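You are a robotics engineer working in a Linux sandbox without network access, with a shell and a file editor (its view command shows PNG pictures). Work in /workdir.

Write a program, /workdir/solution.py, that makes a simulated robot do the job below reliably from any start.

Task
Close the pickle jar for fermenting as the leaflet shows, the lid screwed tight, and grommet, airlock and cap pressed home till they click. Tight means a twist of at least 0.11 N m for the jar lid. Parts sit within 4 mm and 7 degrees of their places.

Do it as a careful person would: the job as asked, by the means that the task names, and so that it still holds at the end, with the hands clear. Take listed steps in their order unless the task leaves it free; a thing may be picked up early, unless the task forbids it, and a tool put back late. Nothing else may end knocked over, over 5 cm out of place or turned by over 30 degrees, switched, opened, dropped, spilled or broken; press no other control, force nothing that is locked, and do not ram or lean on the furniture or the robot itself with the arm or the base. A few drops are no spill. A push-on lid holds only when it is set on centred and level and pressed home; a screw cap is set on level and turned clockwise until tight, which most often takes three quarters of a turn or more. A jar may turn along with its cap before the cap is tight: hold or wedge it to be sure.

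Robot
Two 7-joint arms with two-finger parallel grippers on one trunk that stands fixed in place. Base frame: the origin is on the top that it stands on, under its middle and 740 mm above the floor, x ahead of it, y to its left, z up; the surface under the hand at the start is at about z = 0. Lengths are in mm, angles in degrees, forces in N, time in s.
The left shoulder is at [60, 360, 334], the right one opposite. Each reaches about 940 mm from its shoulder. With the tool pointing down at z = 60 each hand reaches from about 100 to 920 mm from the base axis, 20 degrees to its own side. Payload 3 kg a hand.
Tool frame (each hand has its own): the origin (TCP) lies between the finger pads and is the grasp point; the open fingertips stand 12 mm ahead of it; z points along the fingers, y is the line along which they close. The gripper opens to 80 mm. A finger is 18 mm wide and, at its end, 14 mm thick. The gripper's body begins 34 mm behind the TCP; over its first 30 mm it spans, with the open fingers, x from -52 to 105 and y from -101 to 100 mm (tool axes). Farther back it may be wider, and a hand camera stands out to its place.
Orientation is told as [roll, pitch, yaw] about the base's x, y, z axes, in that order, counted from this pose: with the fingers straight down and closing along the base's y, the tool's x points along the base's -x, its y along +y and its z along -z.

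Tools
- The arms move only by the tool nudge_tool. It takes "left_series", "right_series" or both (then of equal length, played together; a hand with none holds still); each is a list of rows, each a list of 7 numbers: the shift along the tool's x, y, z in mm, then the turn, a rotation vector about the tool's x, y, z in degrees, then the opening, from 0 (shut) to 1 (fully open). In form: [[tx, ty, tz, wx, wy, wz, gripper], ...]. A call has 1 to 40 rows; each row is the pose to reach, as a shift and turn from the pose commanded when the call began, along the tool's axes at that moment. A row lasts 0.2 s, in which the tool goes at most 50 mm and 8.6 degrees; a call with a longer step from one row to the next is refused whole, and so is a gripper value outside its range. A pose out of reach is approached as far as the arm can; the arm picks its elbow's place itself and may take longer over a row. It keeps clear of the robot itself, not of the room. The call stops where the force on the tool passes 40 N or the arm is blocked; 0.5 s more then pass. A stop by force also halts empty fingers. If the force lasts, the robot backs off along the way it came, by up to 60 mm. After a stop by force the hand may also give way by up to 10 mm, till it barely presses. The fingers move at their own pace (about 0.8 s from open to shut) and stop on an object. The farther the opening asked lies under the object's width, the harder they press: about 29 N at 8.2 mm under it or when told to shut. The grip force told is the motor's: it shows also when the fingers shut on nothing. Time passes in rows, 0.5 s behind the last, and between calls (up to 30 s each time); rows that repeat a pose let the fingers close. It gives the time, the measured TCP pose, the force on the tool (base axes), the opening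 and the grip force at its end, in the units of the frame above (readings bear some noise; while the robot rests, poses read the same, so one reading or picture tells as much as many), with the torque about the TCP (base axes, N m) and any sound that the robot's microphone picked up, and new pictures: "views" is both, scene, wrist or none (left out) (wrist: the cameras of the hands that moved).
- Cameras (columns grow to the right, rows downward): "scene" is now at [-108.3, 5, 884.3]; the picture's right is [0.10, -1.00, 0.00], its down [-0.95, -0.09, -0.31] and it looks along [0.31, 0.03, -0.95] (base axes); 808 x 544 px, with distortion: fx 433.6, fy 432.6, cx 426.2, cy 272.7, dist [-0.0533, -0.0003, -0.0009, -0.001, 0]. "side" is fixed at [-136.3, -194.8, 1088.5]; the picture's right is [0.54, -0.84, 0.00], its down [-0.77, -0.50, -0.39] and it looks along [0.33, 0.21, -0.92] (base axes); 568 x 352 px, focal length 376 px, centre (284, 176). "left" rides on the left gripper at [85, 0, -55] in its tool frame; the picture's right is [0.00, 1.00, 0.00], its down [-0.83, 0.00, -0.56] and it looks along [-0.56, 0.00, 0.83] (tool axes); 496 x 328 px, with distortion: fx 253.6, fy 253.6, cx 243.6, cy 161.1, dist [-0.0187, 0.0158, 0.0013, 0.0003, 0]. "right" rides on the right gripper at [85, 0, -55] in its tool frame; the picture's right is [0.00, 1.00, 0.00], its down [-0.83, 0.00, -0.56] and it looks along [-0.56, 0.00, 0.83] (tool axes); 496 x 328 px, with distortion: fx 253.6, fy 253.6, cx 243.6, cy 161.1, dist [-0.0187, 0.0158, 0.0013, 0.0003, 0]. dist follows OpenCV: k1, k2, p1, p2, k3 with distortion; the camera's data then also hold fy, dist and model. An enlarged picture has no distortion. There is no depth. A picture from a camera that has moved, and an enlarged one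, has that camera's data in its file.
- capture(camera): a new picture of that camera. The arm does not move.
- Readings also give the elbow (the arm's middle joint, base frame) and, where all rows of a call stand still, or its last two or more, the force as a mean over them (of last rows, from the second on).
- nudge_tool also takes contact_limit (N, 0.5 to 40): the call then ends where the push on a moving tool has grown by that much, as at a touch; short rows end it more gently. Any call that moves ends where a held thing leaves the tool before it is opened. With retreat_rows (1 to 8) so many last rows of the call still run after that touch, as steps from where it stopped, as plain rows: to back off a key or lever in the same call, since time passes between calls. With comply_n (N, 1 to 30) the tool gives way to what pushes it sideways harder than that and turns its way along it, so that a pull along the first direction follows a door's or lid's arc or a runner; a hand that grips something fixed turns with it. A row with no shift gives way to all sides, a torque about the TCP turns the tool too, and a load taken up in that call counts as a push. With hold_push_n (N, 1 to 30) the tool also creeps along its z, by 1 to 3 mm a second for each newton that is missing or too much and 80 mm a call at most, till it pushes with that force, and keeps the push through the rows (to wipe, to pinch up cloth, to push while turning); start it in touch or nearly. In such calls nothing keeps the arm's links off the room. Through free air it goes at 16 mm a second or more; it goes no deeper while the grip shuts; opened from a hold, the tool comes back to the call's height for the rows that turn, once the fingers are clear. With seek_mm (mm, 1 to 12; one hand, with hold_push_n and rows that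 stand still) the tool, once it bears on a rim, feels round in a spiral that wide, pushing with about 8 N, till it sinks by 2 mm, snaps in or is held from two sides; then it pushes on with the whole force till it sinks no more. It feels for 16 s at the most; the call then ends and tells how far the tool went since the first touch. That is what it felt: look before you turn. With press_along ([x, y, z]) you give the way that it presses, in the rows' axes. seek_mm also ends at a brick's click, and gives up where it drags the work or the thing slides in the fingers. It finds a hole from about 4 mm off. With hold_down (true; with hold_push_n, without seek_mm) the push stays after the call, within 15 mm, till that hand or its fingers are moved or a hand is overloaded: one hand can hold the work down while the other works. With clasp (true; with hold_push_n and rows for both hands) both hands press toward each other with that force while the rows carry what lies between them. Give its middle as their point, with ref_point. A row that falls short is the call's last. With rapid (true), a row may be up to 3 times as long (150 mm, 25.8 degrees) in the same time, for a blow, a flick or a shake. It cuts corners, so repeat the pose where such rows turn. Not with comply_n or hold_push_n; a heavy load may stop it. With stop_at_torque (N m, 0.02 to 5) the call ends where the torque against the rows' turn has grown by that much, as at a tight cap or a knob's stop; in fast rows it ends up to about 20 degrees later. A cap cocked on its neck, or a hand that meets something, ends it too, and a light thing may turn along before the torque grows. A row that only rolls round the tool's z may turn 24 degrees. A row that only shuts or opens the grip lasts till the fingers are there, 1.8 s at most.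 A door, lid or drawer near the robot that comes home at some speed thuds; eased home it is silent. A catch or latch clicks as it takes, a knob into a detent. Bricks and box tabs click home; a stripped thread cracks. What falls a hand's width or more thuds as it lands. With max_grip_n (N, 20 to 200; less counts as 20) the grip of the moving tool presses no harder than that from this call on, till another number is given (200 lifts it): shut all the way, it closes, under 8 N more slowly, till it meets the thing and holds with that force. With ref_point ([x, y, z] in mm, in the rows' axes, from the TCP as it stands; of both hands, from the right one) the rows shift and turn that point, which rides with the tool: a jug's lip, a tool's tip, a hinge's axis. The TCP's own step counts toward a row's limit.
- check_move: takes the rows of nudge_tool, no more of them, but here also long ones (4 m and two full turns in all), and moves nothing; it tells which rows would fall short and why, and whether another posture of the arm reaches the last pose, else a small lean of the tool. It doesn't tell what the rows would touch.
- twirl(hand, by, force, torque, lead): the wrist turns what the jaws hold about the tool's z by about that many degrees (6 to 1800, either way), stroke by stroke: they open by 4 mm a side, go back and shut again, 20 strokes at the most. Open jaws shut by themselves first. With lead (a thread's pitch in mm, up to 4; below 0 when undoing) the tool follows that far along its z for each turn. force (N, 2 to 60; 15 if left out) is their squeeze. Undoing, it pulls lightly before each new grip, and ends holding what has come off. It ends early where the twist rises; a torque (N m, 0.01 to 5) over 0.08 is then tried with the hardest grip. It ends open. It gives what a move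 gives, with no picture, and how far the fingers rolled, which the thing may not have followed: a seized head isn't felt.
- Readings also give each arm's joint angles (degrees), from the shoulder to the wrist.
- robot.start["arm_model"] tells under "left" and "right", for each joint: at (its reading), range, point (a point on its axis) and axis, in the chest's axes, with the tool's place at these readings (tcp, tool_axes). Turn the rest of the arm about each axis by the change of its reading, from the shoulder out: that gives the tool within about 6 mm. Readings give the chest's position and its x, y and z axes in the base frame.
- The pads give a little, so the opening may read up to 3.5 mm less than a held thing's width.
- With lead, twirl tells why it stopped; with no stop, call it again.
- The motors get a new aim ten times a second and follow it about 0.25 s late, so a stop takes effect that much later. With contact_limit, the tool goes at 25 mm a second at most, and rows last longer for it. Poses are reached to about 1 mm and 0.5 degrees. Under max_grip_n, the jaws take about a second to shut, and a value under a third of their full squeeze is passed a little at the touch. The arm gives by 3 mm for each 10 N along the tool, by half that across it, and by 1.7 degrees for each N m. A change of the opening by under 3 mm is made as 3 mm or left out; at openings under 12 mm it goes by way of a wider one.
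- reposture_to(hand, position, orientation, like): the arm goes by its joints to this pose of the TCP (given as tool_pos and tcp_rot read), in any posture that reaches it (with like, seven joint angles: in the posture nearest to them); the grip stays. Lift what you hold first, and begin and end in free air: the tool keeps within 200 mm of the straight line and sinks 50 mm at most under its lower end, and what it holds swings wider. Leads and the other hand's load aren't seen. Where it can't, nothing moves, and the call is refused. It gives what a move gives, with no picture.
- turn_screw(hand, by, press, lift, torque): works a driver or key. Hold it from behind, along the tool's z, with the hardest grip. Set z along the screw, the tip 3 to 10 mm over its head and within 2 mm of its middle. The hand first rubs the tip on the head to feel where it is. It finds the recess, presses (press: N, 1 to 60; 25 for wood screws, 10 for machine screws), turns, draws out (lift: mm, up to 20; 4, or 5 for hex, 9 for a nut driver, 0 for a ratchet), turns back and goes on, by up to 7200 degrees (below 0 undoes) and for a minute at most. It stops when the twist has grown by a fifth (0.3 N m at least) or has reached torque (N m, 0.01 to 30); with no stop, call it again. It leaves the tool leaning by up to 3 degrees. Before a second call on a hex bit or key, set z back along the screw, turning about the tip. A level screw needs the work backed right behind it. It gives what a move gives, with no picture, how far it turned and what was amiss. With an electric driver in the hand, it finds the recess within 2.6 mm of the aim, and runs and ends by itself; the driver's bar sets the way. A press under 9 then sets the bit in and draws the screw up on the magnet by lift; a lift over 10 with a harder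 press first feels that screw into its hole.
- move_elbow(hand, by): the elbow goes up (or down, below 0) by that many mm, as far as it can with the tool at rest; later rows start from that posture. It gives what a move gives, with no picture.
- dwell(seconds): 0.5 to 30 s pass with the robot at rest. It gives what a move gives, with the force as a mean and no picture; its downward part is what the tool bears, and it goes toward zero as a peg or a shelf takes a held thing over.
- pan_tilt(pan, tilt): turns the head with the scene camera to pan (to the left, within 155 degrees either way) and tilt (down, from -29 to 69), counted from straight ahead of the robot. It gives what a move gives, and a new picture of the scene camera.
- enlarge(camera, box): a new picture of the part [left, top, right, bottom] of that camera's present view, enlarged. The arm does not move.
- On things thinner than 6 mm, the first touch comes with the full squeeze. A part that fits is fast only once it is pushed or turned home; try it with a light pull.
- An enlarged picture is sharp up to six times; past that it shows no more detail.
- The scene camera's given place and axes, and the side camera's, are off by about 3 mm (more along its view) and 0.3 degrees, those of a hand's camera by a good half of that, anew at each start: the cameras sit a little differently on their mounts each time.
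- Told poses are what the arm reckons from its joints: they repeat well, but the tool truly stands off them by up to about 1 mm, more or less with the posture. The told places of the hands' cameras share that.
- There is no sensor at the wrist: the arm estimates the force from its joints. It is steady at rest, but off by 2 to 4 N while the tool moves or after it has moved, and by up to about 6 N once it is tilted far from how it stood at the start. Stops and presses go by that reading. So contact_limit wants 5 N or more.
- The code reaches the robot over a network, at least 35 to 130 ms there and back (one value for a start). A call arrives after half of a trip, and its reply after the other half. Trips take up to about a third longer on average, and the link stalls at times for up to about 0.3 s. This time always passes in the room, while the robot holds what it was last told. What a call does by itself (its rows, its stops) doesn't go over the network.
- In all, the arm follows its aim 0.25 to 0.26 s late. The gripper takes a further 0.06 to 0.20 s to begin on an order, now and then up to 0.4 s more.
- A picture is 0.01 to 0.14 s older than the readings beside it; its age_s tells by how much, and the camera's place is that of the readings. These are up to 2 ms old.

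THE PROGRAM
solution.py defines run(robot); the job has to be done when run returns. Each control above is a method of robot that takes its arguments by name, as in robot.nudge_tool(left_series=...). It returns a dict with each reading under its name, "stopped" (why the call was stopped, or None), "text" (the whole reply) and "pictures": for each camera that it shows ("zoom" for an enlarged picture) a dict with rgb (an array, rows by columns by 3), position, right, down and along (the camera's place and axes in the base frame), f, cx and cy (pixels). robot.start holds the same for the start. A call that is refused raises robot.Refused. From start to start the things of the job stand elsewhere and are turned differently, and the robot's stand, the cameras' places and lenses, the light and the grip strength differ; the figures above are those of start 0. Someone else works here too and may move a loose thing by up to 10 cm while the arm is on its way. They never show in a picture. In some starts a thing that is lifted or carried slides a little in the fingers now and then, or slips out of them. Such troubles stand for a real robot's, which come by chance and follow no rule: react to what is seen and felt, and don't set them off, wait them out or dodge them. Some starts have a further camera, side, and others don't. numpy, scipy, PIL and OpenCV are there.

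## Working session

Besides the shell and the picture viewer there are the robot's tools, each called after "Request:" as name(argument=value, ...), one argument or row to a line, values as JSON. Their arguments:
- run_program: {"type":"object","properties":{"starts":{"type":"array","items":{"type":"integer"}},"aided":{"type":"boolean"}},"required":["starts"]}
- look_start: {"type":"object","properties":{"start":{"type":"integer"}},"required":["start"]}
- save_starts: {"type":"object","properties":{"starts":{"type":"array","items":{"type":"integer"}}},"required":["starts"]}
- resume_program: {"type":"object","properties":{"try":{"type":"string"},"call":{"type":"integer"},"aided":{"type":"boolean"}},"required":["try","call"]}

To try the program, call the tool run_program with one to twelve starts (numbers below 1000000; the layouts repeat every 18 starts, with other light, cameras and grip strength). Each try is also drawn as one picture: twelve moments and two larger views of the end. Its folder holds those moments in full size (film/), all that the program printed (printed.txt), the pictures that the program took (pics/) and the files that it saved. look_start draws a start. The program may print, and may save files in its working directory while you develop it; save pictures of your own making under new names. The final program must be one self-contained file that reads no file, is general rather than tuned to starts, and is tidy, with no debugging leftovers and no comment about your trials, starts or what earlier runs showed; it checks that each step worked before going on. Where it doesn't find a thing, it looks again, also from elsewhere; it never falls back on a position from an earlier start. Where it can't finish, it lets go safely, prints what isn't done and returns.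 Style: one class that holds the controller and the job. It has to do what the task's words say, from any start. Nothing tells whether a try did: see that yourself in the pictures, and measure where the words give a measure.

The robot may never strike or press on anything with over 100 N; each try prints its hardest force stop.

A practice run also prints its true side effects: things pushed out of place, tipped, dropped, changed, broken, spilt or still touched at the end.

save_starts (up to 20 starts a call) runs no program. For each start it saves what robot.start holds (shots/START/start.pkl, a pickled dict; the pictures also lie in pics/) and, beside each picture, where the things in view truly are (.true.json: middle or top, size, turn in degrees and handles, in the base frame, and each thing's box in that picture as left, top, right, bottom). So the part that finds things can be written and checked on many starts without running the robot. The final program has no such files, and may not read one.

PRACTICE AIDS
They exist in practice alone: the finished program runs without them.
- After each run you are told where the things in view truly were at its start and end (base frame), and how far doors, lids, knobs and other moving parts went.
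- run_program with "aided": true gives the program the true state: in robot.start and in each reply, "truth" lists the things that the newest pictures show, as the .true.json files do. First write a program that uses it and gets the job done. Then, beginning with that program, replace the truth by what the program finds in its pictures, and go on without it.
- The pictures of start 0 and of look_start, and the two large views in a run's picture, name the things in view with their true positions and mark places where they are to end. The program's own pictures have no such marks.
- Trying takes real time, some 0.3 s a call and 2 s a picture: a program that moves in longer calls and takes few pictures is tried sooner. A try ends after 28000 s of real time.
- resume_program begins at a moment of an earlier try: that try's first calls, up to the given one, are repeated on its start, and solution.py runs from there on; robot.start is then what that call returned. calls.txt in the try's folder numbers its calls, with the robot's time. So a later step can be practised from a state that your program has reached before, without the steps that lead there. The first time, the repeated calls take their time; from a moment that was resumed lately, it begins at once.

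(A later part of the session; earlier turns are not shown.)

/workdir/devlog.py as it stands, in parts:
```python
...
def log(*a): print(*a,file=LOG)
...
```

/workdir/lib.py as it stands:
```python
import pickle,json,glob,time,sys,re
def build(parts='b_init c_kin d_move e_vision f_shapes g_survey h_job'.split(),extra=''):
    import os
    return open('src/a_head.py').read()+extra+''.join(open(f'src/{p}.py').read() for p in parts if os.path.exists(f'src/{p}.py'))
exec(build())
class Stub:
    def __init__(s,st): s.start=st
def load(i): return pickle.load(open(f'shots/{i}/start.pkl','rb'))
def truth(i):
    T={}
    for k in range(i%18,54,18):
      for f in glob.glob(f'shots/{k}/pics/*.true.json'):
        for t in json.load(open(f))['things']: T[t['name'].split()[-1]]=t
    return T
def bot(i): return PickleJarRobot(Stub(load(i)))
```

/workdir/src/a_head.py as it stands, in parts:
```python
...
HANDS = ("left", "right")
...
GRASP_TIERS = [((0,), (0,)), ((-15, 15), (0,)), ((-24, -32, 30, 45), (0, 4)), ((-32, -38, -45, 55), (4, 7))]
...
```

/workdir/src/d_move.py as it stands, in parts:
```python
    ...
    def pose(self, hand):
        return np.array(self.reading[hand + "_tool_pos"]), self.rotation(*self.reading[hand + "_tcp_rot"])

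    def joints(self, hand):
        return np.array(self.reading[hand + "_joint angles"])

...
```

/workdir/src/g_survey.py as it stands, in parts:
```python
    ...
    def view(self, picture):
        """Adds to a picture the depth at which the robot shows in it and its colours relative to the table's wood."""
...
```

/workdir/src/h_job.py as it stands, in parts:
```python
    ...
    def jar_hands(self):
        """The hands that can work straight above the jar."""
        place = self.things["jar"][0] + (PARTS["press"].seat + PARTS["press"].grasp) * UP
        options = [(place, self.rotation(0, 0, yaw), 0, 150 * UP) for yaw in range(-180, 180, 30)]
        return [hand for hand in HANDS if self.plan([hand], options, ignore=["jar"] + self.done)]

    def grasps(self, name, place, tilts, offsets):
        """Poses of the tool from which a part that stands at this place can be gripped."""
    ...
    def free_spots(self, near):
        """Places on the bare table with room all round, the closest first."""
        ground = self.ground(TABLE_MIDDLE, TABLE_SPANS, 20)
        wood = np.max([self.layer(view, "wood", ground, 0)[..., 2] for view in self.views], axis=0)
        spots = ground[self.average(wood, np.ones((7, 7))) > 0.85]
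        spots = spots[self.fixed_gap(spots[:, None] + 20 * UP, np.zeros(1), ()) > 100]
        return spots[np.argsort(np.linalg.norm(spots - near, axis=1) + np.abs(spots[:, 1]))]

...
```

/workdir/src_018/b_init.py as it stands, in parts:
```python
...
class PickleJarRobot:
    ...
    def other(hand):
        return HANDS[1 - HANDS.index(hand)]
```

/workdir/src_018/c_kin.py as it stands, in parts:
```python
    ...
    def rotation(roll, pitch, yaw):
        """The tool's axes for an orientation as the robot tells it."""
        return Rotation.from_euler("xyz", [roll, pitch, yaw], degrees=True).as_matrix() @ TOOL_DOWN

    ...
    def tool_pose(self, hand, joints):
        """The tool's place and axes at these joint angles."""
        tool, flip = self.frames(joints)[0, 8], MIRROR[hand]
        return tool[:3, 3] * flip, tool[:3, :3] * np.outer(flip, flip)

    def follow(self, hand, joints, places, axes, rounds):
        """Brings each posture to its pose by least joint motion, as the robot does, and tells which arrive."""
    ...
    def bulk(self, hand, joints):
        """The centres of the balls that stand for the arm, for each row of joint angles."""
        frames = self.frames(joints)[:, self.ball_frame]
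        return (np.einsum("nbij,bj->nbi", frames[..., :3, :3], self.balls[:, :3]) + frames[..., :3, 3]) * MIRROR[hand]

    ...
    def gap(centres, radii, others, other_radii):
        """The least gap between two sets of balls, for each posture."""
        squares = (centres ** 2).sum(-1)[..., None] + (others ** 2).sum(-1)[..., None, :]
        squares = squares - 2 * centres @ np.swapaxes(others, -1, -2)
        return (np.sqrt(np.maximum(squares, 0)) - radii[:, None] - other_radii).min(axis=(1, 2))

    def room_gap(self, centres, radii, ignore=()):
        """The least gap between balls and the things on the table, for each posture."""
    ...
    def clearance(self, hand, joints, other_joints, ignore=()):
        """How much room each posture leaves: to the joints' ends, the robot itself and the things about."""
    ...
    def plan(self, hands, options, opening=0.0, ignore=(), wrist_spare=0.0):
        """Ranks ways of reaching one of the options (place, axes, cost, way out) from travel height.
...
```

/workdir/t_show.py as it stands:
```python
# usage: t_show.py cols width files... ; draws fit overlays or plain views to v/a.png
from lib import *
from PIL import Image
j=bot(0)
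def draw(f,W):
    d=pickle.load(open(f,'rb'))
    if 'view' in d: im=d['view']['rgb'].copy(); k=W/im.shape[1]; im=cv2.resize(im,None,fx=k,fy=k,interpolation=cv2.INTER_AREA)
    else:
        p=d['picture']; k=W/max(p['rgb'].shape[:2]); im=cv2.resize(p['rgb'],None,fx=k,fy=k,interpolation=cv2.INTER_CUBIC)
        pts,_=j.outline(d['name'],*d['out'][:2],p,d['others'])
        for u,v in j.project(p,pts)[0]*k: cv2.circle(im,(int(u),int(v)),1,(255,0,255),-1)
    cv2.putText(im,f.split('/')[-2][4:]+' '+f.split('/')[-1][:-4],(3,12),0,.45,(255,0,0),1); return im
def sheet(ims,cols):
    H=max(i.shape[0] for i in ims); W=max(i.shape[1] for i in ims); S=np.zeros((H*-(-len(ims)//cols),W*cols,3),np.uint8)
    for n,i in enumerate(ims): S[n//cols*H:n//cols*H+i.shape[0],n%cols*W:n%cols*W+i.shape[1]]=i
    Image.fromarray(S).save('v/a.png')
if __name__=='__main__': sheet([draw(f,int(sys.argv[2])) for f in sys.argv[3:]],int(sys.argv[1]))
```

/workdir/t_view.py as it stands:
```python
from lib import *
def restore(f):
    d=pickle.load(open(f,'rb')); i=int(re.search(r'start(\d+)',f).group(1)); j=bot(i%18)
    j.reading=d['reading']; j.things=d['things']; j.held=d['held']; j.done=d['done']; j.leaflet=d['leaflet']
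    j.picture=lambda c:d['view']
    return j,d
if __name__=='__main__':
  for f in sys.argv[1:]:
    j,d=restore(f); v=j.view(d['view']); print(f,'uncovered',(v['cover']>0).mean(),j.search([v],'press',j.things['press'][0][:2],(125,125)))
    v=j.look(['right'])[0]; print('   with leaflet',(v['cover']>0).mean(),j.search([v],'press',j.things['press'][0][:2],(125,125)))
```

View /workdir/runs/019_start32/film.png

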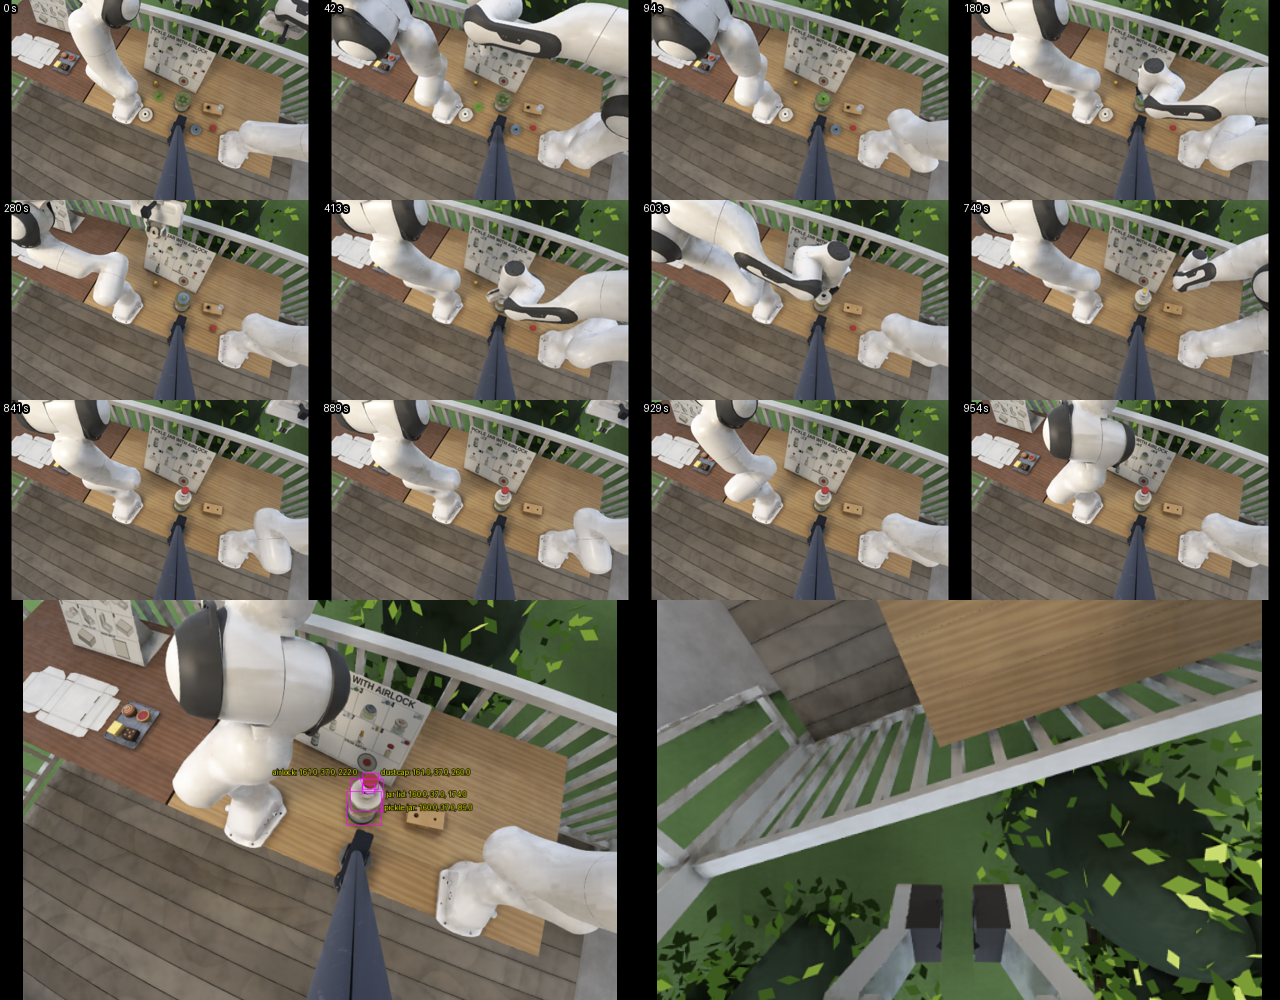

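```bash
cd /workdir && sed -n 195,216p runs/019_start32/log.txt | cut -c1-150 | sed -E "s/ nudge//; s/Mz [-0-9.]+//"; sed -n 223p runs/019_start32/log.txt; cat > t_col.py <<'F'
from t_view import *
def near(run,fitn,hand,q,poses,park):
    f=[x for x in sorted(glob.glob(run+'/view*.pkl')) if int(x[-7:-4])<=fitn][-1]; j,d=restore(f)
    print(f,{k:np.round(v[0]).tolist() for k,v in j.things.items()},np.round(j.leaflet), d['reading'][hand+'_joint angles'],d['reading'][j.other(hand)+'_joint angles'])
    q=np.array([d['reading'][hand+'_joint angles']]); p0,R0=j.tool_pose(hand,q)
    for p,rot in poses:
        R=j.rotation(*rot); rv=Rotation.from_matrix(R@R0.T).as_rotvec()
        for s in np.linspace(0,1,12): q,ok=j.follow(hand,q,(p0+(np.array(p)-p0)*s)[None],(Rotation.from_rotvec(rv*s).as_matrix()@R0)[None],3)
        p0,R0=np.array(p),R
        c=j.bulk(hand,q); r=j.balls[:,3]; o=j.bulk(j.other(hand),j.joints(j.other(hand)))[0]
        print(q.round(1),'clear',j.clearance(hand,q,j.joints(j.other(hand))).round())
        for fr in range(2,7):
            m=j.ball_frame==fr
            print('  link',fr,'mast %.0f room %.0f other %.0f'%(j.gap(c[:,m],r[m],j.mast[:,:3],j.mast[:,3])[0],j.room_gap(c[:,m],r[m])[0],j.gap(c[:,m],r[m],o,r)[0]),'lo',(c[0,m]-r[m,None]).min(0).round(),'hi',(c[0,m]+r[m,None]).max(0).round())
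n=lambda run,line:max(int(x) for l in open(run+'/log.txt').readlines()[:line] for x in re.findall(r'FIT(\d+)',l))
near('runs/019_start31',n('runs/019_start31',363)+1,'right',0,[([342.2,-17,104.4],[0,0,120])],20)
near('runs/019_start32',n('runs/019_start32',224),'left',0,[([397.4,-145.1,104.3],[0,51.4,-105]),([394.8,-151.5,61.1],[0,71.6,-105.5])],110)
F
python3 t_col.py
```

```text
   plan ('left', 'park', 20.0, 'room', 74, [-105.2, 48.9, 142.7, 132.0, -0.4, 112.3, 53.5])
   search jar 3 [168.0, 32.0, 0.0] 0.53 err [6.0, -1.0, 0.0] tilt 0
   search cap 3 [95.0, -207.5, 0.0] 0.71 err [0.0, 1.5, -0.5] tilt 0
   search bell 3 [240.0, 250.0, 0.0] 0.60 err [3.0, 2.0, -0.5] tilt 0
   search grommet 3 [205.0, -135.0, 19.0] 0.65 err [1.0, 1.0, -0.5] tilt 0
   search airlock 3 [217.5, -197.5, 8.0] 0.68 err [3.5, 0.5, 0.0] tilt 0
== mount lid
== set_down
   REFUSED reposture_to it found no way there; nothing moved
 289.2 repos r [280.9, -624.0, 763.0] [0.3, 0.0, -49.9] F [-0.7, -1.0, -0.4]  w 35.0 0.1  
   REFUSED reposture_to it found no way there; nothing moved
 291.0 repos r [119.6, -699.2, 763.1] [-0.1, 0.1, -80.0] F [0.0, 0.1, -0.2]  w 35.0 0.1  
   REFUSED reposture_to it found no way there; nothing moved
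 292.7 repos r [-58.1, -682.8, 763.1] [0.1, -0.2, -109.9] F [0.5, -1.1, -0.2]  w 35.0 0.0  
   REFUSED reposture_to it found no way there; nothing moved
 296.0 repos r [383.9, -477.2, 763.1] [0.0, -0.2, -20.1] F [-1.6, -0.9, -0.7]  w 35.0 0.0  
   REFUSED reposture_to it found no way there; nothing moved
 297.8 repos r [281.0, -623.4, 762.8] [0.2, 0.0, -50.1] F [0.3, -0.7, 0.5]  w 35.0 0.0  
   REFUSED reposture_to it found no way there; nothing moved
 299.6 repos r [119.6, -698.5, 763.0] [0.0, 0.1, -80.0] F [0.2, -1.1, -0.2]  w 35.0 0.0  
   REFUSED reposture_to it found no way there; nothing moved
 301.1 repos r [-58.0, -682.8, 763.0] [0.0, 0.2, -109.8] F [0.8, 0.0, -0.5]  w 35.0 0.1  
   FIT055 lid [395.8, -150.8, 54.7] moved [-2.8, -10.4, -15.1] lean 20.5 q 0.32 err [1.4, 5.0, -14.4] tilt 41
runs/019_start31/view097.pkl {'jar': [191.0, 18.0, 0.0], 'block': [258.0, -195.0, 0.0], 'press': [191.0, 19.0, 125.0], 'weight': [191.0, 19.0, 128.0], 'lid': [191.0, 18.0, 157.0], 'grommet': [191.0, 18.0, 182.0], 'airlock': [190.0, 19.0, 182.0], 'bell': [190.0, 19.0, 218.0], 'cap': [340.0, -20.0, 0.0]} [486. 290.  92.] [-7.6, -33.8, 48.4, 129.3, 25.2, 76.4, -91.0] [-21.4, -12.0, 1.1, 62.0, 0.2, 130.0, -0.2]
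[[-70.6 -16.8 126.1 146.6  31.2  26.8 -91.7]] clear [2.]
  link 2 mast 253 room 274 other 510 lo [ -15. -418.  276.] hi [ 189. -251.  573.]
  link 3 mast 143 room 365 other 383 lo [ -26. -364.  465.] hi [ 131. -122.  677.]
  link 4 mast 188 room 251 other 330 lo [  23. -294.  490.] hi [217. -58. 690.]
  link 5 mast 179 room 2 other 202 lo [ 105. -171.  261.] hi [305.  64. 601.]
  link 6 mast 231 room 47 other 276 lo [ 212. -120.  239.] hi [389.  30. 398.]
runs/019_start32/view054.pkl {'jar': [168.0, 32.0, 0.0], 'cap': [95.0, -208.0, 0.0], 'bell': [240.0, 250.0, 0.0], 'grommet': [205.0, -135.0, 19.0], 'airlock': [218.0, -198.0, 8.0], 'block': [212.0, -166.0, 0.0], 'press': [169.0, 32.0, 125.0], 'weight': [169.0, 32.0, 128.0]} [398. 172.  84.] [76.6, 40.6, -15.1, 55.1, -27.9, 122.7, -50.7] [-104.7, -11.8, -3.8, 61.7, -0.9, 130.3, 0.9]
[[ 74.2  53.8 -11.4  74.1 -21.8  94.2 -34.3]] clear [56.]
  link 2 mast 193 room 251 other 426 lo [-70. 155. 276.] hi [159. 418. 503.]
  link 3 mast 102 room 212 other 271 lo [ 46.  -3. 392.] hi [212. 265. 536.]
  link 4 mast 162 room 162 other 194 lo [ 104. -117.  391.] hi [272. 150. 535.]
  link 5 mast 210 room 121 other 78 lo [ 159. -305.  204.] hi [352.  -7. 503.]
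  link 6 mast 341 room 150 other 121 lo [ 262. -379.  171.] hi [ 408. -195.  345.]
[[ 75.7  85.7 -16.6  30.6 -26.7 122.4 -42.5]] clear [37.]
  link 2 mast 156 room 151 other 411 lo [-71. 119. 276.] hi [164. 418. 405.]
  link 3 mast 66 room 39 other 289 lo [ 51. -15. 208.] hi [216. 228. 410.]
  link 4 mast 126 room 55 other 187 lo [ 108. -142.  225.] hi [271. 124. 377.]
  link 5 mast 170 room 46 other 56 lo [ 139. -356.   85.] hi [325. -32. 355.]
  link 6 mast 328 room 95 other 120 lo [ 235. -424.   72.] hi [ 396. -257.  246.]
```

```bash
cd /workdir && cat > t_pred.py <<'F'
from lib import *
j=bot(0); out=[]
for r in sorted(glob.glob('runs/01[89]_*')):
    prev=None
    for f in sorted(glob.glob(r+'/view*.pkl')):
        d=pickle.load(open(f,'rb')); rd=d['reading']; n=int(f[-7:-4])
        if prev and n==prev[0]+1 and 0<rd['time']-prev[1]['time']<5:
            for h in HANDS:
                j.reading=prev[1]; p0,R0=j.pose(h); q=j.joints(h)[None]; j.reading=rd; p1,R1=j.pose(h)
                if p0[2]-p1[2]>100:
                    q0=q.copy(); off=p0-j.tool_pose(h,q)[0]
                    for s in np.linspace(0,1,13): q,ok=j.follow(h,q,(p0-off+(p1-p0)*s)[None],R1[None],2)
                    q2=q0.copy()
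                    for s in np.linspace(0,1,41): q2,ok=j.follow(h,q2,(p0-off+(p1-p0)*s)[None],R1[None],1)
                    e=lambda q:np.linalg.norm(j.bulk(h,q)-j.bulk(h,j.joints(h)),axis=-1)[0,j.ball_frame>=3].max()
                    out.append((e(q),e(q2),np.abs(j.joints(h)-q0).max(),f[9:-4],q0[0].round(),j.joints(h).round()))
        prev=(n,rd)
out.sort(key=lambda o:-o[0]); print(len(out),np.percentile([o[0] for o in out],[50,90,99]),np.percentile([o[1] for o in out],[50,90,99]))
for o in out[:10]: print('%.0f %.0f %.0f'%o[:3],*o[3:])
F
python3 t_pred.py;  sed -n '/== mount lid/,/== recover/p' runs/019_start32/log.txt | head -60 | grep -v -E "REFUSED|repos r" | cut -c1-150 | sed -E "s/ nudge//; s/Mz [-0-9.]+//" | head -32
```

```text
161 [ 2.17223202  6.70750963 10.20751757] [ 1.85093072  5.77675367 10.62553323]
13 7 46 start20/view085 [132. -24. -49. 124. -19.  73. -29.] [127.  18. -48. 141.  28.  29. -64.]
11 10 41 start3/view018 [ 68.  -1.   9. 110.   0.  71. -43.] [ 74.  23.   3. 126.  -2.  31. -42.]
10 2 66 start5/view055 [ -32.   32.  125.  125.  -27.   76. -165.] [  18.   23.   60.  142.  -39.   32. -160.]
9 9 38 start30/view025 [ 42.  12.   6.  94.  -2.  75. -42.] [ 46.  32.   2. 111.  -1.  37. -42.]
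9 7 40 start22/view091 [ 62.  -3.  16. 120.  29.  38. -51.] [ 51.  36.  35. 123.  53.  -3. -88.]
9 3 55 start20/view104 [131. -24. -48. 124. -19.  73.  31.] [123.  23. -43. 140.  36.  27. -10.]
9 9 39 start4/view006 [ 56.   2.   8. 106.  -0.  72. -46.] [ 61.  25.   3. 122.  -2.  33. -44.]
9 8 38 start1/view006 [ 67.   5.   8. 102.  -1.  73. -44.] [ 72.  26.   3. 119.  -2.  35. -44.]
8 8 42 start30/view098 [ 68.   9.   3.  98.  -0.  74. -59.] [ 79.  28.   2. 120.  -2.  32. -47.]
8 8 40 start20/view006 [ 66.   1.   6. 107.   0.  72.  52.] [ 70.  24.   2. 124.  -2.  32.  53.]
== mount lid
== pick_up lid
 194.6 r [162.1, 31.4, 253.6] [-0.1, 0.2, 120.0] F [0.0, 0.1, -0.9]  w 35.0 0.0  
 196.9 r [162.5, 33.1, 399.3] [0.0, 1.2, 119.9] F [0.3, -0.5, -0.1]  w 35.0 0.0  
 206.0 repos l [-4.1, 311.4, 400.2] [0.0, 44.8, -129.9] F [-1.7, 1.2, -0.1]  w 35.0 0.1  
   plan ('left', 'park', 20.0, 'room', 6, [128.7, -58.9, 3.7, 155.0, 3.4, 128.9, 0.3])
 207.4 l [-4.1, 311.3, 400.2] [0.0, 44.8, -129.9] F [-1.6, 1.2, -0.3]  w 63.9 0.1 {'max_grip_n': 200} 
 210.5 l [-2.9, 202.1, 93.2] [-0.2, 45.2, -130.0] F [-1.3, -0.2, 0.4]  w 63.9 0.0  
   FIT043 lid [12.4, 223.3, 0.0] moved [0.4, 3.3, 0.0] lean 0.0 q 0.78 err [0.4, 0.3, 0.0] tilt 0
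   check ["left hand would fall short: row 1, 2 (row 1: the arm would meet the robot's body; short by 5.0 mm and 0.0 degr"]
 217.8 l [-4.6, 311.2, 400.0] [0.3, 44.7, -129.8] F [-1.1, 1.1, -0.9]  w 63.9 0.0  
 218.6 repos l [-6.4, 311.5, 399.9] [0.3, 44.9, -129.8] F [-0.7, 0.8, -1.0]  w 63.9 0.2  
   check ["left hand would fall short: row 3 (row 3: the arm would meet the robot's body; short by 27.0 mm and 0.0 degree"]
 221.1 repos l [-6.3, 311.5, 399.9] [0.3, 44.9, -129.8] F [-1.2, 1.0, -1.4]  w 63.9 0.2  
   check ["left hand would fall short: row 3 (row 3: the arm would meet the robot's body; short by 25.0 mm and 0.0 degree"]
 223.7 repos l [-6.3, 311.4, 399.9] [0.3, 44.9, -129.8] F [-1.6, 1.0, -1.0]  w 63.9 0.0  
   check ["left hand would fall short: row 3 (row 3: the arm would meet the robot's body; short by 20.0 mm and 0.0 degree"]
 226.2 repos l [-6.3, 311.5, 399.9] [0.3, 44.9, -129.9] F [-1.7, 1.2, -0.8]  w 63.9 0.0  
   check ["left hand would fall short: row 3 (row 3: the arm would meet the robot's body; short by 25.0 mm and 0.0 degree"]
 234.4 repos l [383.6, 477.9, 762.8] [-0.1, 0.1, 20.2] F [-0.6, -0.5, -0.5]  w 63.9 0.1  
 239.4 repos l [-6.1, 311.5, 399.9] [0.1, 45.0, -130.2] F [-0.9, -0.2, 0.4]  w 63.9 0.1  
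   plan ('left', 'park', 20.0, 'room', 6, [129.0, -58.6, 3.8, 154.8, 3.8, 128.7, 0.8])
 240.2 l [-6.1, 311.4, 400.1] [0.1, 45.0, -130.1] F [-1.0, -0.3, 0.2]  w 63.9 0.0 {'max_grip_n': 200} 
 243.3 l [-6.0, 201.2, 93.3] [0.0, 45.1, -130.1] F [-2.7, 0.2, 0.3]  w 63.9 0.0  
   FIT046 lid [11.9, 222.8, 0.0] moved [-0.5, -0.5, 0.0] lean 0.0 q 0.78 err [-0.1, -0.2, 0.0] tilt 0
 244.7 l [9.1, 220.0, 59.6] [0.1, 45.1, -129.6] F [-0.7, -0.6, -0.2]  w 63.9 0.1  
   FIT047 lid [12.0, 223.2, 0.0] moved [0.1, 0.4, 0.0] lean 0.0 q 0.72 err [0.0, 0.2, 0.0] tilt 0
 246.8 l [9.6, 219.6, 34.7] [-0.1, 44.8, -130.1] F [-1.6, 0.2, 0.3]  w 63.9 0.0 {'contact_limit': 8} 
 248.4 l [9.8, 219.9, 34.0] [-0.1, 44.7, -130.0] F [-0.8, 0.6, 0.6]  w 40.8 49.8 {'max_grip_n': 200} 
 250.0 l [9.6, 219.2, 60.5] [-0.2, 44.7, -130.1] F [-1.8, 0.9, -1.2]  w 40.8 49.9  
   FIT048 lid [10.1, 219.9, 25.7] moved [-1.8, -2.1, -0.8] lean 6.8 q 0.70 err [-0.6, -0.6, -1.4] tilt 7
== set_down
```

```bash
cd /workdir && sed -n '/== mount lid/,$p' runs/019_start32/log.txt | grep -v -E "REFUSED|repos r|search" | cut -c1-150 | sed -E "s/ nudge//; s/Mz [-0-9.]+//; s/'hardest.*//" | sed -n 33,75p; python3 t_show.py 4 320 $(ls runs/019_start32/fit0{48,50,55,59,60}_lid.pkl 2>/dev/null)
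```

```text
 257.3 l [-6.2, 202.4, 93.7] [-0.3, 45.2, -130.1] F [-1.7, 1.3, -0.3]  w 40.8 49.6  
 259.9 l [-6.9, 310.3, 399.2] [0.4, 43.8, -129.9] F [-4.7, -8.0, -5.8]  w 40.1 46.7  ['the left upper arm leant on something, up to 12 N'
 264.3 repos l [379.5, -135.6, 397.1] [-1.1, 50.8, -90.0] F [-1.1, 0.6, 0.8]  w 40.1 46.5  ['the left upper arm leant on something, up to 9 N']
   plan ('left', 'park', 20.0, 'room', 30, [73.8, 48.4, -17.9, 40.8, -16.5, 135.9, -40.5])
 267.3 l [380.5, -144.4, 104.6] [0.1, 51.4, -89.8] F [-1.1, 2.1, -0.3]  w 40.1 46.9  
   FIT050 lid [380.5, -136.7, 49.6] moved [0.0, 2.8, -20.5] lean 2.7 q 0.21 err [-0.5, 11.5, -18.4] tilt 41
!! set_down Trouble('the lid does not sit in the left hand as it should')
!! mount Trouble('the lid does not sit in the left hand as it should')
== recover lid
 270.1 l [379.4, -145.7, 391.4] [0.5, 51.8, -89.6] F [-0.1, 0.3, -0.2]  w 40.1 46.9  ['left hand out of reach, approached as far as the ar
 271.3 l [379.3, -143.2, 398.3] [-0.2, 51.5, -90.2] F [-0.8, 0.5, -0.5]  w 40.1 46.7  
== survey
   plan None
 279.8 repos l [268.8, 230.4, 466.1] [-0.2, 34.2, -0.3] F [0.2, -0.2, 0.1]  w 40.1 46.4  
   plan ('left', 'park', 20.0, 'room', 74, [-105.2, 48.9, 142.7, 132.0, -0.4, 112.3, 53.5])
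== mount lid
== set_down
   plan None
 312.6 repos l [398.4, -145.0, 400.1] [0.4, 51.7, -104.7] F [-1.4, 1.6, -0.8]  w 40.1 46.6  
   plan ('left', 'park', 110.0, 'room', 33, [77.8, 40.8, -17.3, 55.2, -26.6, 122.4, -51.4])
 315.6 l [397.4, -145.1, 104.3] [-0.2, 51.4, -105.1] F [-1.2, 0.6, 0.7]  w 40.1 46.7  
   FIT055 lid [395.8, -150.8, 54.7] moved [-2.8, -10.4, -15.1] lean 20.5 q 0.32 err [1.4, 5.0, -14.4] tilt 41
 319.9 l [394.8, -151.5, 61.1] [-0.3, 71.6, -105.5] F [-2.8, 0.6, -1.5]  w 40.1 46.6 {'contact_limit': 8} ['the left upper arm leant on 
!! set_down Trouble('the left hand was stopped on its way: stopped in row 11 (left hand): the arm was blocked (upper arm on something outside); the co
!! mount Trouble('the left hand was stopped on its way: stopped in row 11 (left hand): the arm was blocked (upper arm on something outside); the comma
== recover lid
 321.3 l [398.3, -145.2, 102.8] [-0.4, 51.5, -105.4] F [-1.4, 0.2, -1.3]  w 40.1 45.9  ['the left upper arm leant on something, up to 22
 323.6 l [397.9, -143.8, 400.7] [0.0, 51.3, -105.0] F [-1.0, 0.7, -2.1]  w 40.1 46.0  [
== survey
 328.6 repos l [269.3, -229.5, 466.5] [-0.3, 34.0, -0.1] F [-0.7, 0.0, 0.0]  w 40.1 46.4  [
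   plan ('left', 'park', 110.0, 'room', 64, [29.2, 29.2, 45.1, 69.6, 12.2, 99.7, 73.3])
 332.6 repos l [269.0, 230.6, 466.1] [0.2, 34.0, 0.3] F [-0.7, -0.9, 0.1]  w 40.1 46.8  [
   plan ('left', 'park', 110.0, 'room', 78, [63.3, -43.3, -30.4, 131.9, 3.1, 112.5, 45.4])
== mount lid
== set_down
 347.2 repos l [376.4, -41.5, 399.6] [0.2, 72.1, -104.7] F [-1.0, 0.0, -1.0]  w 40.1 46.9  [
   plan ('left', 'park', 110.0, 'room', 17, [42.5, 29.2, 34.9, 84.4, -53.3, 135.8, -36.2])
 350.4 l [376.9, -152.1, 119.0] [0.3, 72.1, -104.9] F [-2.8, 0.3, 0.5]  w 40.1 46.2  [
   FIT061 lid [379.6, -142.5, 72.9] moved [-0.5, -2.0, 2.4] lean 2.0 q 0.39 err [2.7, 8.1, -9.1] tilt 20
 354.6 l [375.3, -149.8, 53.5] [-0.2, 73.6, -105.5] F [-1.7, -0.5, -0.9]  w 40.1 46.3 {'contact_limit': 8} [
 355.4 l [375.4, -149.7, 53.5] [-0.2, 73.6, -105.5] F [-1.8, -0.7, -0.7]  w 40.1 47.1 {'contact_limit': 8} [
 356.3 l [375.6, -148.9, 54.0] [0.3, 73.9, -105.0] F [-1.3, -0.3, -1.9]  w 40.1 46.5 {'contact_limit': 8} [
 357.0 l [375.5, -149.1, 53.9] [0.2, 73.9, -105.0] F [-1.8, -0.1, -2.3]  w 40.1 46.2 {'contact_limit': 8} ['left hand out of reach, appr
```

```bash
cd /workdir
for s in 22 34; do echo "--- $s"; sed -n '/== mount cap/,/== recover/p' runs/019_start$s/log.txt | grep -v -E "search|nudge" | cut -c1-150 | sed -E "s/ nudge//; s/Mz [-0-9.]+//; s/'hardest.*//" | head -20; done; python3 - <<'F'
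from t_view import *
for s in (22,34):
    fs=sorted(glob.glob('runs/019_start%d/view*.pkl'%s)); j,d=restore(fs[-1]); j.views=[v for v in (restore(f)[0].view(restore(f)[1]['view']) for f in fs[-4:]) if v is not None]
    print(j.held, j.jar_hands(), {k:np.round(v[0]).tolist() for k,v in j.things.items()})
    sp=j.free_spots(j.things['jar'][0]); print(len(sp),sp[:60:4,:2].tolist())
    for spot in sp[:60:8]:
        P=j.plan(j.jar_hands(), j.grasps('cap', spot, *GRASP_TIERS[0]), 58); print(spot,P and round(P[0]['room']))
F
```

```text
--- 22
== mount cap
== pick_up cap
 491.7 repos r [-58.4, -683.1, 762.9] [-0.1, -0.1, -109.7] F [1.3, -0.2, -1.5]  w 51.1 0.1  
 493.3 repos l [159.2, -248.5, 399.3] [-0.1, -31.9, -110.2] F [-0.8, -1.1, -0.2]  w 31.4 0.1  
   plan ('left', 'park', 110.0, 'room', 6, [61.9, -2.6, 16.4, 120.5, 28.5, 37.4, -50.7])
   FIT092 cap [152.4, -272.5, 0.0] moved [2.4, 0.0, 0.0] lean 0.0 q 0.56 err [0.4, 0.5, -0.5] tilt 0
   FIT093 cap [152.5, -273.8, 0.0] moved [0.1, -1.3, 0.0] lean 0.0 q 0.50 err [0.5, -0.8, -0.5] tilt 0
   FIT094 cap [151.4, -275.5, 24.4] moved [-1.3, -3.4, -1.2] lean 3.3 q 0.72 err [-0.7, -2.8, -1.1] tilt 0
== set_down
!! set_down Trouble('there is no free spot for the cap')
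!! mount Trouble('there is no free spot for the cap')
== recover cap
== mount cap
== set_down
!! set_down Trouble('there is no free spot for the cap')
!! mount Trouble('there is no free spot for the cap')
== recover cap
== mount cap
== set_down
!! set_down Trouble('there is no free spot for the cap')
--- 34
== mount cap
== pick_up cap
 492.1 repos r [119.6, -699.4, 763.0] [0.2, 0.1, -79.8] F [1.8, -0.4, -0.5]  w 31.5 0.0  
 497.5 repos l [318.0, -297.9, 399.6] [-0.1, -15.0, -129.8] F [0.5, 0.2, 1.0]  w 41.8 0.1  
   plan ('left', 'park', 80.0, 'room', 13, [36.6, 28.1, 38.0, 78.4, -4.1, 71.1, -58.9])
   FIT092 cap [201.3, -308.4, 0.0] moved [-1.2, -3.4, 0.0] lean 0.0 q 0.65 err [-0.7, -0.4, -0.5] tilt 0
   FIT093 cap [198.4, -307.8, 0.0] moved [-2.8, 0.6, 0.0] lean 0.0 q 0.06 err [13.4, 57.2, -0.5] tilt 0
 511.6 repos r [383.7, -477.1, 763.3] [0.0, 0.0, -20.3] F [-0.7, -2.1, -1.0]  w 31.5 0.1  
 513.2 repos l [202.5, -278.5, 399.3] [0.1, -32.1, -180.0] F [0.2, -0.7, -0.5]  w 57.8 0.0  
   plan ('left', 'park', 20.0, 'room', 2, [25.0, 39.9, 64.3, 77.4, -3.5, 86.4, -95.6])
   FIT097 cap [178.0, -386.3, 0.0] moved [1.7, 2.1, 0.0] lean 0.0 q 0.69 err [0.0, -0.3, -0.5] tilt 0
   FIT098 cap [178.1, -385.7, 0.0] moved [0.0, 0.6, 0.0] lean 0.0 q 0.58 err [0.1, 0.3, -0.5] tilt 0
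   FIT099 cap [178.0, -386.2, 25.4] moved [-0.2, -0.0, -0.8] lean 4.2 q 0.63 err [-1.5, -0.2, -1.1] tilt 0
== set_down
!! set_down Trouble('there is no free spot for the cap')
!! mount Trouble('there is no free spot for the cap')
== recover cap
== mount cap
== set_down
!! set_down Trouble('there is no free spot for the cap')
('left', 'cap', array([ 9.07890826e-01, -2.39483665e-15,  2.05431240e+01]), array([-5.76586816e-01, -1.67651603e-18, -8.17035889e-01])) ['left', 'right'] {'jar': [188.0, -8.0, 0.0], 'block': [265.0, -225.0, 0.0], 'press': [189.0, -7.0, 125.0], 'weight': [189.0, -7.0, 128.0], 'lid': [188.0, -8.0, 157.0], 'grommet': [188.0, -8.0, 182.0], 'airlock': [187.0, -9.0, 182.0], 'bell': [187.0, -9.0, 218.0]}
587 [[340.0, -20.0], [380.0, -40.0], [380.0, -60.0], [400.0, -60.0], [220.0, 140.0], [100.0, -140.0], [80.0, -140.0], [440.0, -60.0], [300.0, 140.0], [220.0, 160.0], [60.0, 140.0], [440.0, -80.0], [100.0, 160.0], [60.0, -160.0], [300.0, 160.0]]
[340. -20.   0.] 29
[380. -60.   0.] 36
[220. 140.   0.] 5
[  80. -140.    0.] 0
[300. 140.   0.] 14
[ 60. 140.   0.] 6
[100. 160.   0.] 14
[300. 160.   0.] 26
('left', 'cap', array([3.41303140e+00, 2.60382481e-14, 1.82257563e+01]), array([-5.89206345e-01,  4.03172085e-20, -8.07982601e-01])) ['left', 'right'] {'jar': [152.0, 20.0, 0.0], 'block': [185.0, -193.0, 0.0], 'press': [151.0, 21.0, 125.0], 'weight': [151.0, 21.0, 128.0], 'lid': [152.0, 20.0, 157.0], 'grommet': [152.0, 20.0, 182.0], 'airlock': [151.0, 22.0, 182.0], 'bell': [151.0, 22.0, 218.0]}
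644 [[300.0, 0.0], [340.0, 0.0], [340.0, 20.0], [340.0, -20.0], [300.0, -60.0], [320.0, 60.0], [380.0, 20.0], [380.0, -20.0], [300.0, -80.0], [380.0, 40.0], [380.0, -40.0], [440.0, 0.0], [380.0, 60.0], [380.0, -60.0], [420.0, 40.0]]
[300.   0.   0.] 30
[340.  20.   0.] 45
[300. -60.   0.] 38
[380.  20.   0.] 29
[300. -80.   0.] 28
[380. -40.   0.] 36
[380.  60.   0.] 26
[420.  40.   0.] 58
```

```bash
cd /workdir && grep -A1 "inspect.* bell" runs/019_*/log.txt | grep FIT | cut -c10-140; echo; sed -n '/== mount cap/,$p' runs/019_start29/log.txt | grep -v -E "search|REFUSED|plan|repos" | cut -c1-150 | sed -E "s/ nudge//; s/Mz [-0-9.]+//; s/'hardest.*//; s/\{.*\}//" | head -48; echo; sed -n '/== mount cap/,/contact_limit.: 6/p' runs/019_start30/log.txt | grep -v -E "search|REFUSED|plan|repos" | cut -c1-150 | sed -E "s/ nudge//; s/Mz [-0-9.]+//; s/'hardest.*//; s/\{.*\}//" | grep -A14 "insert cap" | head -16
```

```text
start19/log.txt-   FIT104 bell [165.4, 49.1, 219.3] moved [0.7, -3.5, 1.8] lean 0.0 q 0.59 err [0.4, -1.9, 1.8] tilt 0
start20/log.txt-   FIT095 bell [173.7, 59.4, 219.0] moved [0.7, 1.0, 1.5] lean 0.0 q 0.64 err [0.7, 1.4, 1.5] tilt 0
start22/log.txt-   FIT089 bell [188.0, -9.9, 216.8] moved [-1.3, -1.9, -0.7] lean 0.0 q 0.56 err [0.0, -0.9, -0.7] tilt 0
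start24/log.txt-   FIT103 bell [195.1, 41.7, 218.7] moved [1.5, -2.9, 1.2] lean 0.0 q 0.59 err [0.1, -1.3, 1.2] tilt 0
start26/log.txt-   FIT087 bell [405.3, 221.9, 223.3] moved [1.4, -3.9, 5.8] lean 0.0 q 0.59 err [1.3, -4.1, 5.8] tilt 0
start28/log.txt-   FIT096 bell [147.5, -6.8, 221.5] moved [1.0, -1.7, 4.0] lean 0.0 q 0.53 err [1.5, -2.8, 4.0] tilt 0
start29/log.txt-   FIT082 bell [140.9, 13.0, 221.5] moved [1.6, -2.5, 4.0] lean 0.0 q 0.60 err [1.9, -3.0, 4.0] tilt 0
start30/log.txt-   FIT096 bell [176.9, 11.5, 216.5] moved [1.1, 0.7, -1.0] lean 0.0 q 0.68 err [-0.1, 0.5, -1.0] tilt 0
start31/log.txt-   FIT089 bell [191.1, 18.0, 219.0] moved [1.1, -0.6, 1.5] lean 0.0 q 0.63 err [1.1, -1.0, 1.5] tilt 0
start32/log.txt-   FIT115 bell [162.0, 33.7, 221.8] moved [1.3, -2.3, 4.3] lean 0.0 q 0.58 err [2.0, -3.3, 4.3] tilt 0
start33/log.txt-   FIT082 bell [147.5, -13.2, 217.5] moved [1.2, 0.8, -0.0] lean 0.0 q 0.68 err [-0.5, -0.2, -0.0] tilt 0
start34/log.txt-   FIT089 bell [154.3, 13.1, 221.5] moved [1.8, -2.4, 4.0] lean 0.0 q 0.61 err [1.3, -1.9, 4.0] tilt 0

== mount cap
== pick_up cap
 428.3 r [139.1, 17.0, 361.7] [0.5, 0.5, 119.8] F [0.8, -0.1, -0.1]  w 31.2 0.1  
 429.0 r [138.1, 16.7, 400.1] [0.0, 0.7, 119.8] F [-1.0, -1.3, 0.0]  w 31.2 0.1  
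 442.2 l [117.1, -174.9, 400.0] [0.0, -0.1, -110.2] F [0.7, 0.0, 0.9]  w 58.2 0.0  
 445.3 l [118.2, -175.0, 83.8] [0.0, 0.2, -109.7] F [1.2, -0.3, 0.0]  w 58.2 0.1  
   FIT085 cap [115.5, -173.4, 0.0] moved [-2.0, 1.6, 0.0] lean 0.0 q 0.70 err [0.5, -1.4, -0.5] tilt 0
 446.5 l [115.6, -173.1, 40.2] [0.2, -0.1, -110.3] F [0.9, 0.5, 1.8]  w 58.2 0.0  
   FIT086 cap [115.6, -172.9, 0.0] moved [0.1, 0.5, 0.0] lean 0.0 q 0.57 err [0.6, -0.9, -0.5] tilt 0
 448.6 l [115.3, -173.3, 14.0] [-0.1, -0.2, -109.9] F [0.0, -1.9, 1.3]  w 58.2 0.1  
 451.0 l [115.3, -173.4, 14.0] [-0.1, -0.2, -109.9] F [0.1, -1.9, 1.4]  w 37.5 18.0  
 452.5 l [115.5, -172.8, 39.9] [-0.2, -0.2, -109.9] F [2.6, -0.5, -0.8]  w 37.5 18.4  
   FIT087 cap [115.5, -172.7, 25.7] moved [0.0, 0.1, -0.2] lean 0.2 q 0.50 err [0.5, -1.7, 0.2] tilt 0
== insert cap
 455.7 l [117.6, -175.4, 84.9] [0.1, 0.3, -109.8] F [1.0, 1.1, -0.8]  w 37.5 17.6  
 457.1 l [117.8, -175.1, 187.9] [-0.1, 0.3, -109.8] F [1.2, -0.2, -0.7]  w 21.6 0.2  ['heard: thud', ': the held thing left the tool; the 
!! insert Trouble('the left hand was stopped on its way: stopped in row 4 (left hand): the held thing left the tool; the commanded pose is now the mea
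!! mount Trouble('the left hand was stopped on its way: stopped in row 4 (left hand): the held thing left the tool; the commanded pose is now the meas
== recover cap
 458.0 l [117.9, -175.2, 188.1] [0.0, 0.3, -109.9] F [2.3, -0.4, 0.3]  w 31.6 0.1  
 460.0 l [118.2, -174.2, 399.7] [-0.1, 0.3, -109.8] F [2.0, -1.4, -0.5]  w 31.6 0.0  
== survey
== mount cap
== pick_up cap
 482.1 l [158.8, -79.8, 399.7] [0.1, -32.1, 99.9] F [3.3, -2.3, -0.6]  w 57.5 0.1  
 485.2 l [159.1, -80.0, 81.5] [0.1, -32.1, 100.0] F [2.2, -1.4, -1.1]  w 57.5 0.0  
   FIT094 cap [152.7, -55.7, 0.0] moved [-2.3, 1.8, 0.0] lean 0.0 q 0.71 err [-0.3, -0.7, -0.5] tilt 180
 486.5 l [153.9, -59.9, 42.9] [0.1, -31.8, 100.0] F [2.1, -0.6, -0.1]  w 57.5 0.4  
   FIT095 cap [153.2, -54.4, 0.0] moved [0.5, 1.3, 0.0] lean 0.0 q 0.67 err [0.2, 0.6, -0.5] tilt 180
 488.6 l [154.0, -59.1, 17.3] [0.1, -31.8, 100.0] F [1.5, -0.8, -0.9]  w 57.5 0.0  
 491.0 l [154.0, -59.2, 17.1] [-0.4, -31.8, 100.3] F [1.8, 0.5, 0.0]  w 37.0 18.0  
 492.6 l [153.6, -59.0, 43.3] [-0.4, -32.2, 100.2] F [0.6, -2.9, 1.3]  w 37.0 17.3  
   FIT096 cap [152.7, -53.5, 26.4] moved [-0.3, 1.8, 0.1] lean 1.0 q 0.65 err [-0.3, 0.4, -0.1] tilt 180
== set_down
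 499.9 l [159.2, -79.4, 82.3] [0.2, -31.7, 99.9] F [2.8, -0.7, -2.5]  w 37.0 17.4  
 502.4 l [158.4, -79.9, 400.0] [0.1, -32.1, 99.9] F [2.5, -1.6, -0.3]  w 37.0 17.7  
 511.1 l [300.8, 65.2, 86.3] [0.0, -31.3, -105.0] F [3.8, 0.6, 2.4]  w 37.0 17.9  
   FIT098 cap [299.9, 61.7, 69.4] moved [0.4, 1.6, 0.1] lean 1.2 q 0.60 err [0.8, -0.4, -0.1] tilt 179
 514.6 l [300.2, 64.2, 24.9] [0.0, -32.2, -105.2] F [1.6, 1.3, -0.4]  w 37.0 17.5  
 516.7 l [301.2, 64.2, 17.1] [0.0, -32.2, -105.2] F [1.3, 1.4, 2.2]  w 37.0 17.8  [": the force on the tool change
 517.7 l [301.2, 64.2, 17.1] [0.0, -32.2, -105.2] F [1.1, 1.2, 1.5]  w 46.9 0.0  
 519.2 l [300.9, 63.8, 61.9] [0.0, -32.2, -105.2] F [2.4, 0.3, 0.3]  w 46.9 0.1  
== pick_up cap
 524.1 l [301.2, 65.9, 87.9] [-0.3, -31.3, -104.9] F [1.0, -0.6, 0.6]  w 46.9 0.0  
 526.5 l [301.1, 66.5, 399.7] [0.1, -31.5, -104.9] F [3.5, 1.7, -0.8]  w 46.9 0.0  
 532.2 l [299.7, 60.4, 400.1] [0.2, 0.2, -120.0] F [2.2, -0.9, 0.9]  w 58.0 0.0  
 535.3 l [298.9, 60.5, 84.1] [-0.2, -0.3, -120.1] F [2.2, -0.4, 0.0]  w 58.0 0.1  
   FIT101 cap [299.6, 58.8, 0.0] moved [-0.6, -1.6, 0.0] lean 0.0 q 0.62 err [0.6, -2.2, -0.5] tilt 180

== insert cap
 523.5 l [150.3, -214.7, 83.8] [0.1, -0.1, -130.2] F [1.7, -1.7, -0.9]  w 37.2 17.2  
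 526.1 l [259.8, -214.6, 400.1] [0.1, -0.2, -130.2] F [-1.3, -1.0, -0.3]  w 37.2 17.5  
 529.4 l [177.4, 12.6, 334.1] [0.2, 1.0, -119.7] F [0.2, 0.5, -0.2]  w 37.2 17.3  
   FIT103 cap [176.6, 11.2, 318.8] moved [0.6, 1.0, 0.9] lean 1.3 q 0.57 err [-0.4, -0.9, -1.7] tilt 1
   FIT104 lid [175.6, 12.0, 157.0] moved [-0.2, 0.8, 0.0] lean 0.0 q 0.59 err [-0.4, 1.0, 0.0] tilt 0
 531.8 l [176.4, 13.5, 309.2] [-0.2, 0.0, -119.8] F [0.5, -0.8, 0.6]  w 37.2 17.0  
   FIT105 airlock [175.2, 11.4, 181.5] moved [-0.4, -0.2, 0.0] lean 0.0 q 0.58 err [-0.8, 0.4, 0.5] tilt 0
 533.6 l [175.7, 13.2, 292.5] [-0.2, -0.8, -119.7] F [-0.1, -1.1, 1.1]  w 37.2 17.6  
 534.3 l [176.5, 13.5, 292.5] [0.2, -0.4, -119.8] F [-0.3, -0.4, 0.5]  w 37.2 17.0  
   FIT106 airlock [175.4, 11.4, 181.5] moved [0.2, -0.0, 0.0] lean 0.0 q 0.54 err [-0.6, 0.4, 0.5] tilt 0
   FIT107 cap [175.3, 11.2, 276.7] moved [-0.3, -0.5, -0.5] lean 0.7 q 0.54 err [-0.7, -1.7, -1.8] tilt 1
 535.9 l [176.5, 12.8, 282.7] [0.2, 0.3, -119.7] F [0.2, -1.4, 1.7]  w 37.2 18.1  
 536.6 l [176.4, 13.0, 282.4] [-0.2, 0.7, -119.7] F [-0.2, 0.3, 0.8]  w 37.2 17.3  
 537.4 l [176.6, 13.7, 282.7] [-0.2, -0.1, -120.3] F [-0.3, -1.2, -0.4]  w 37.2 17.1  
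```

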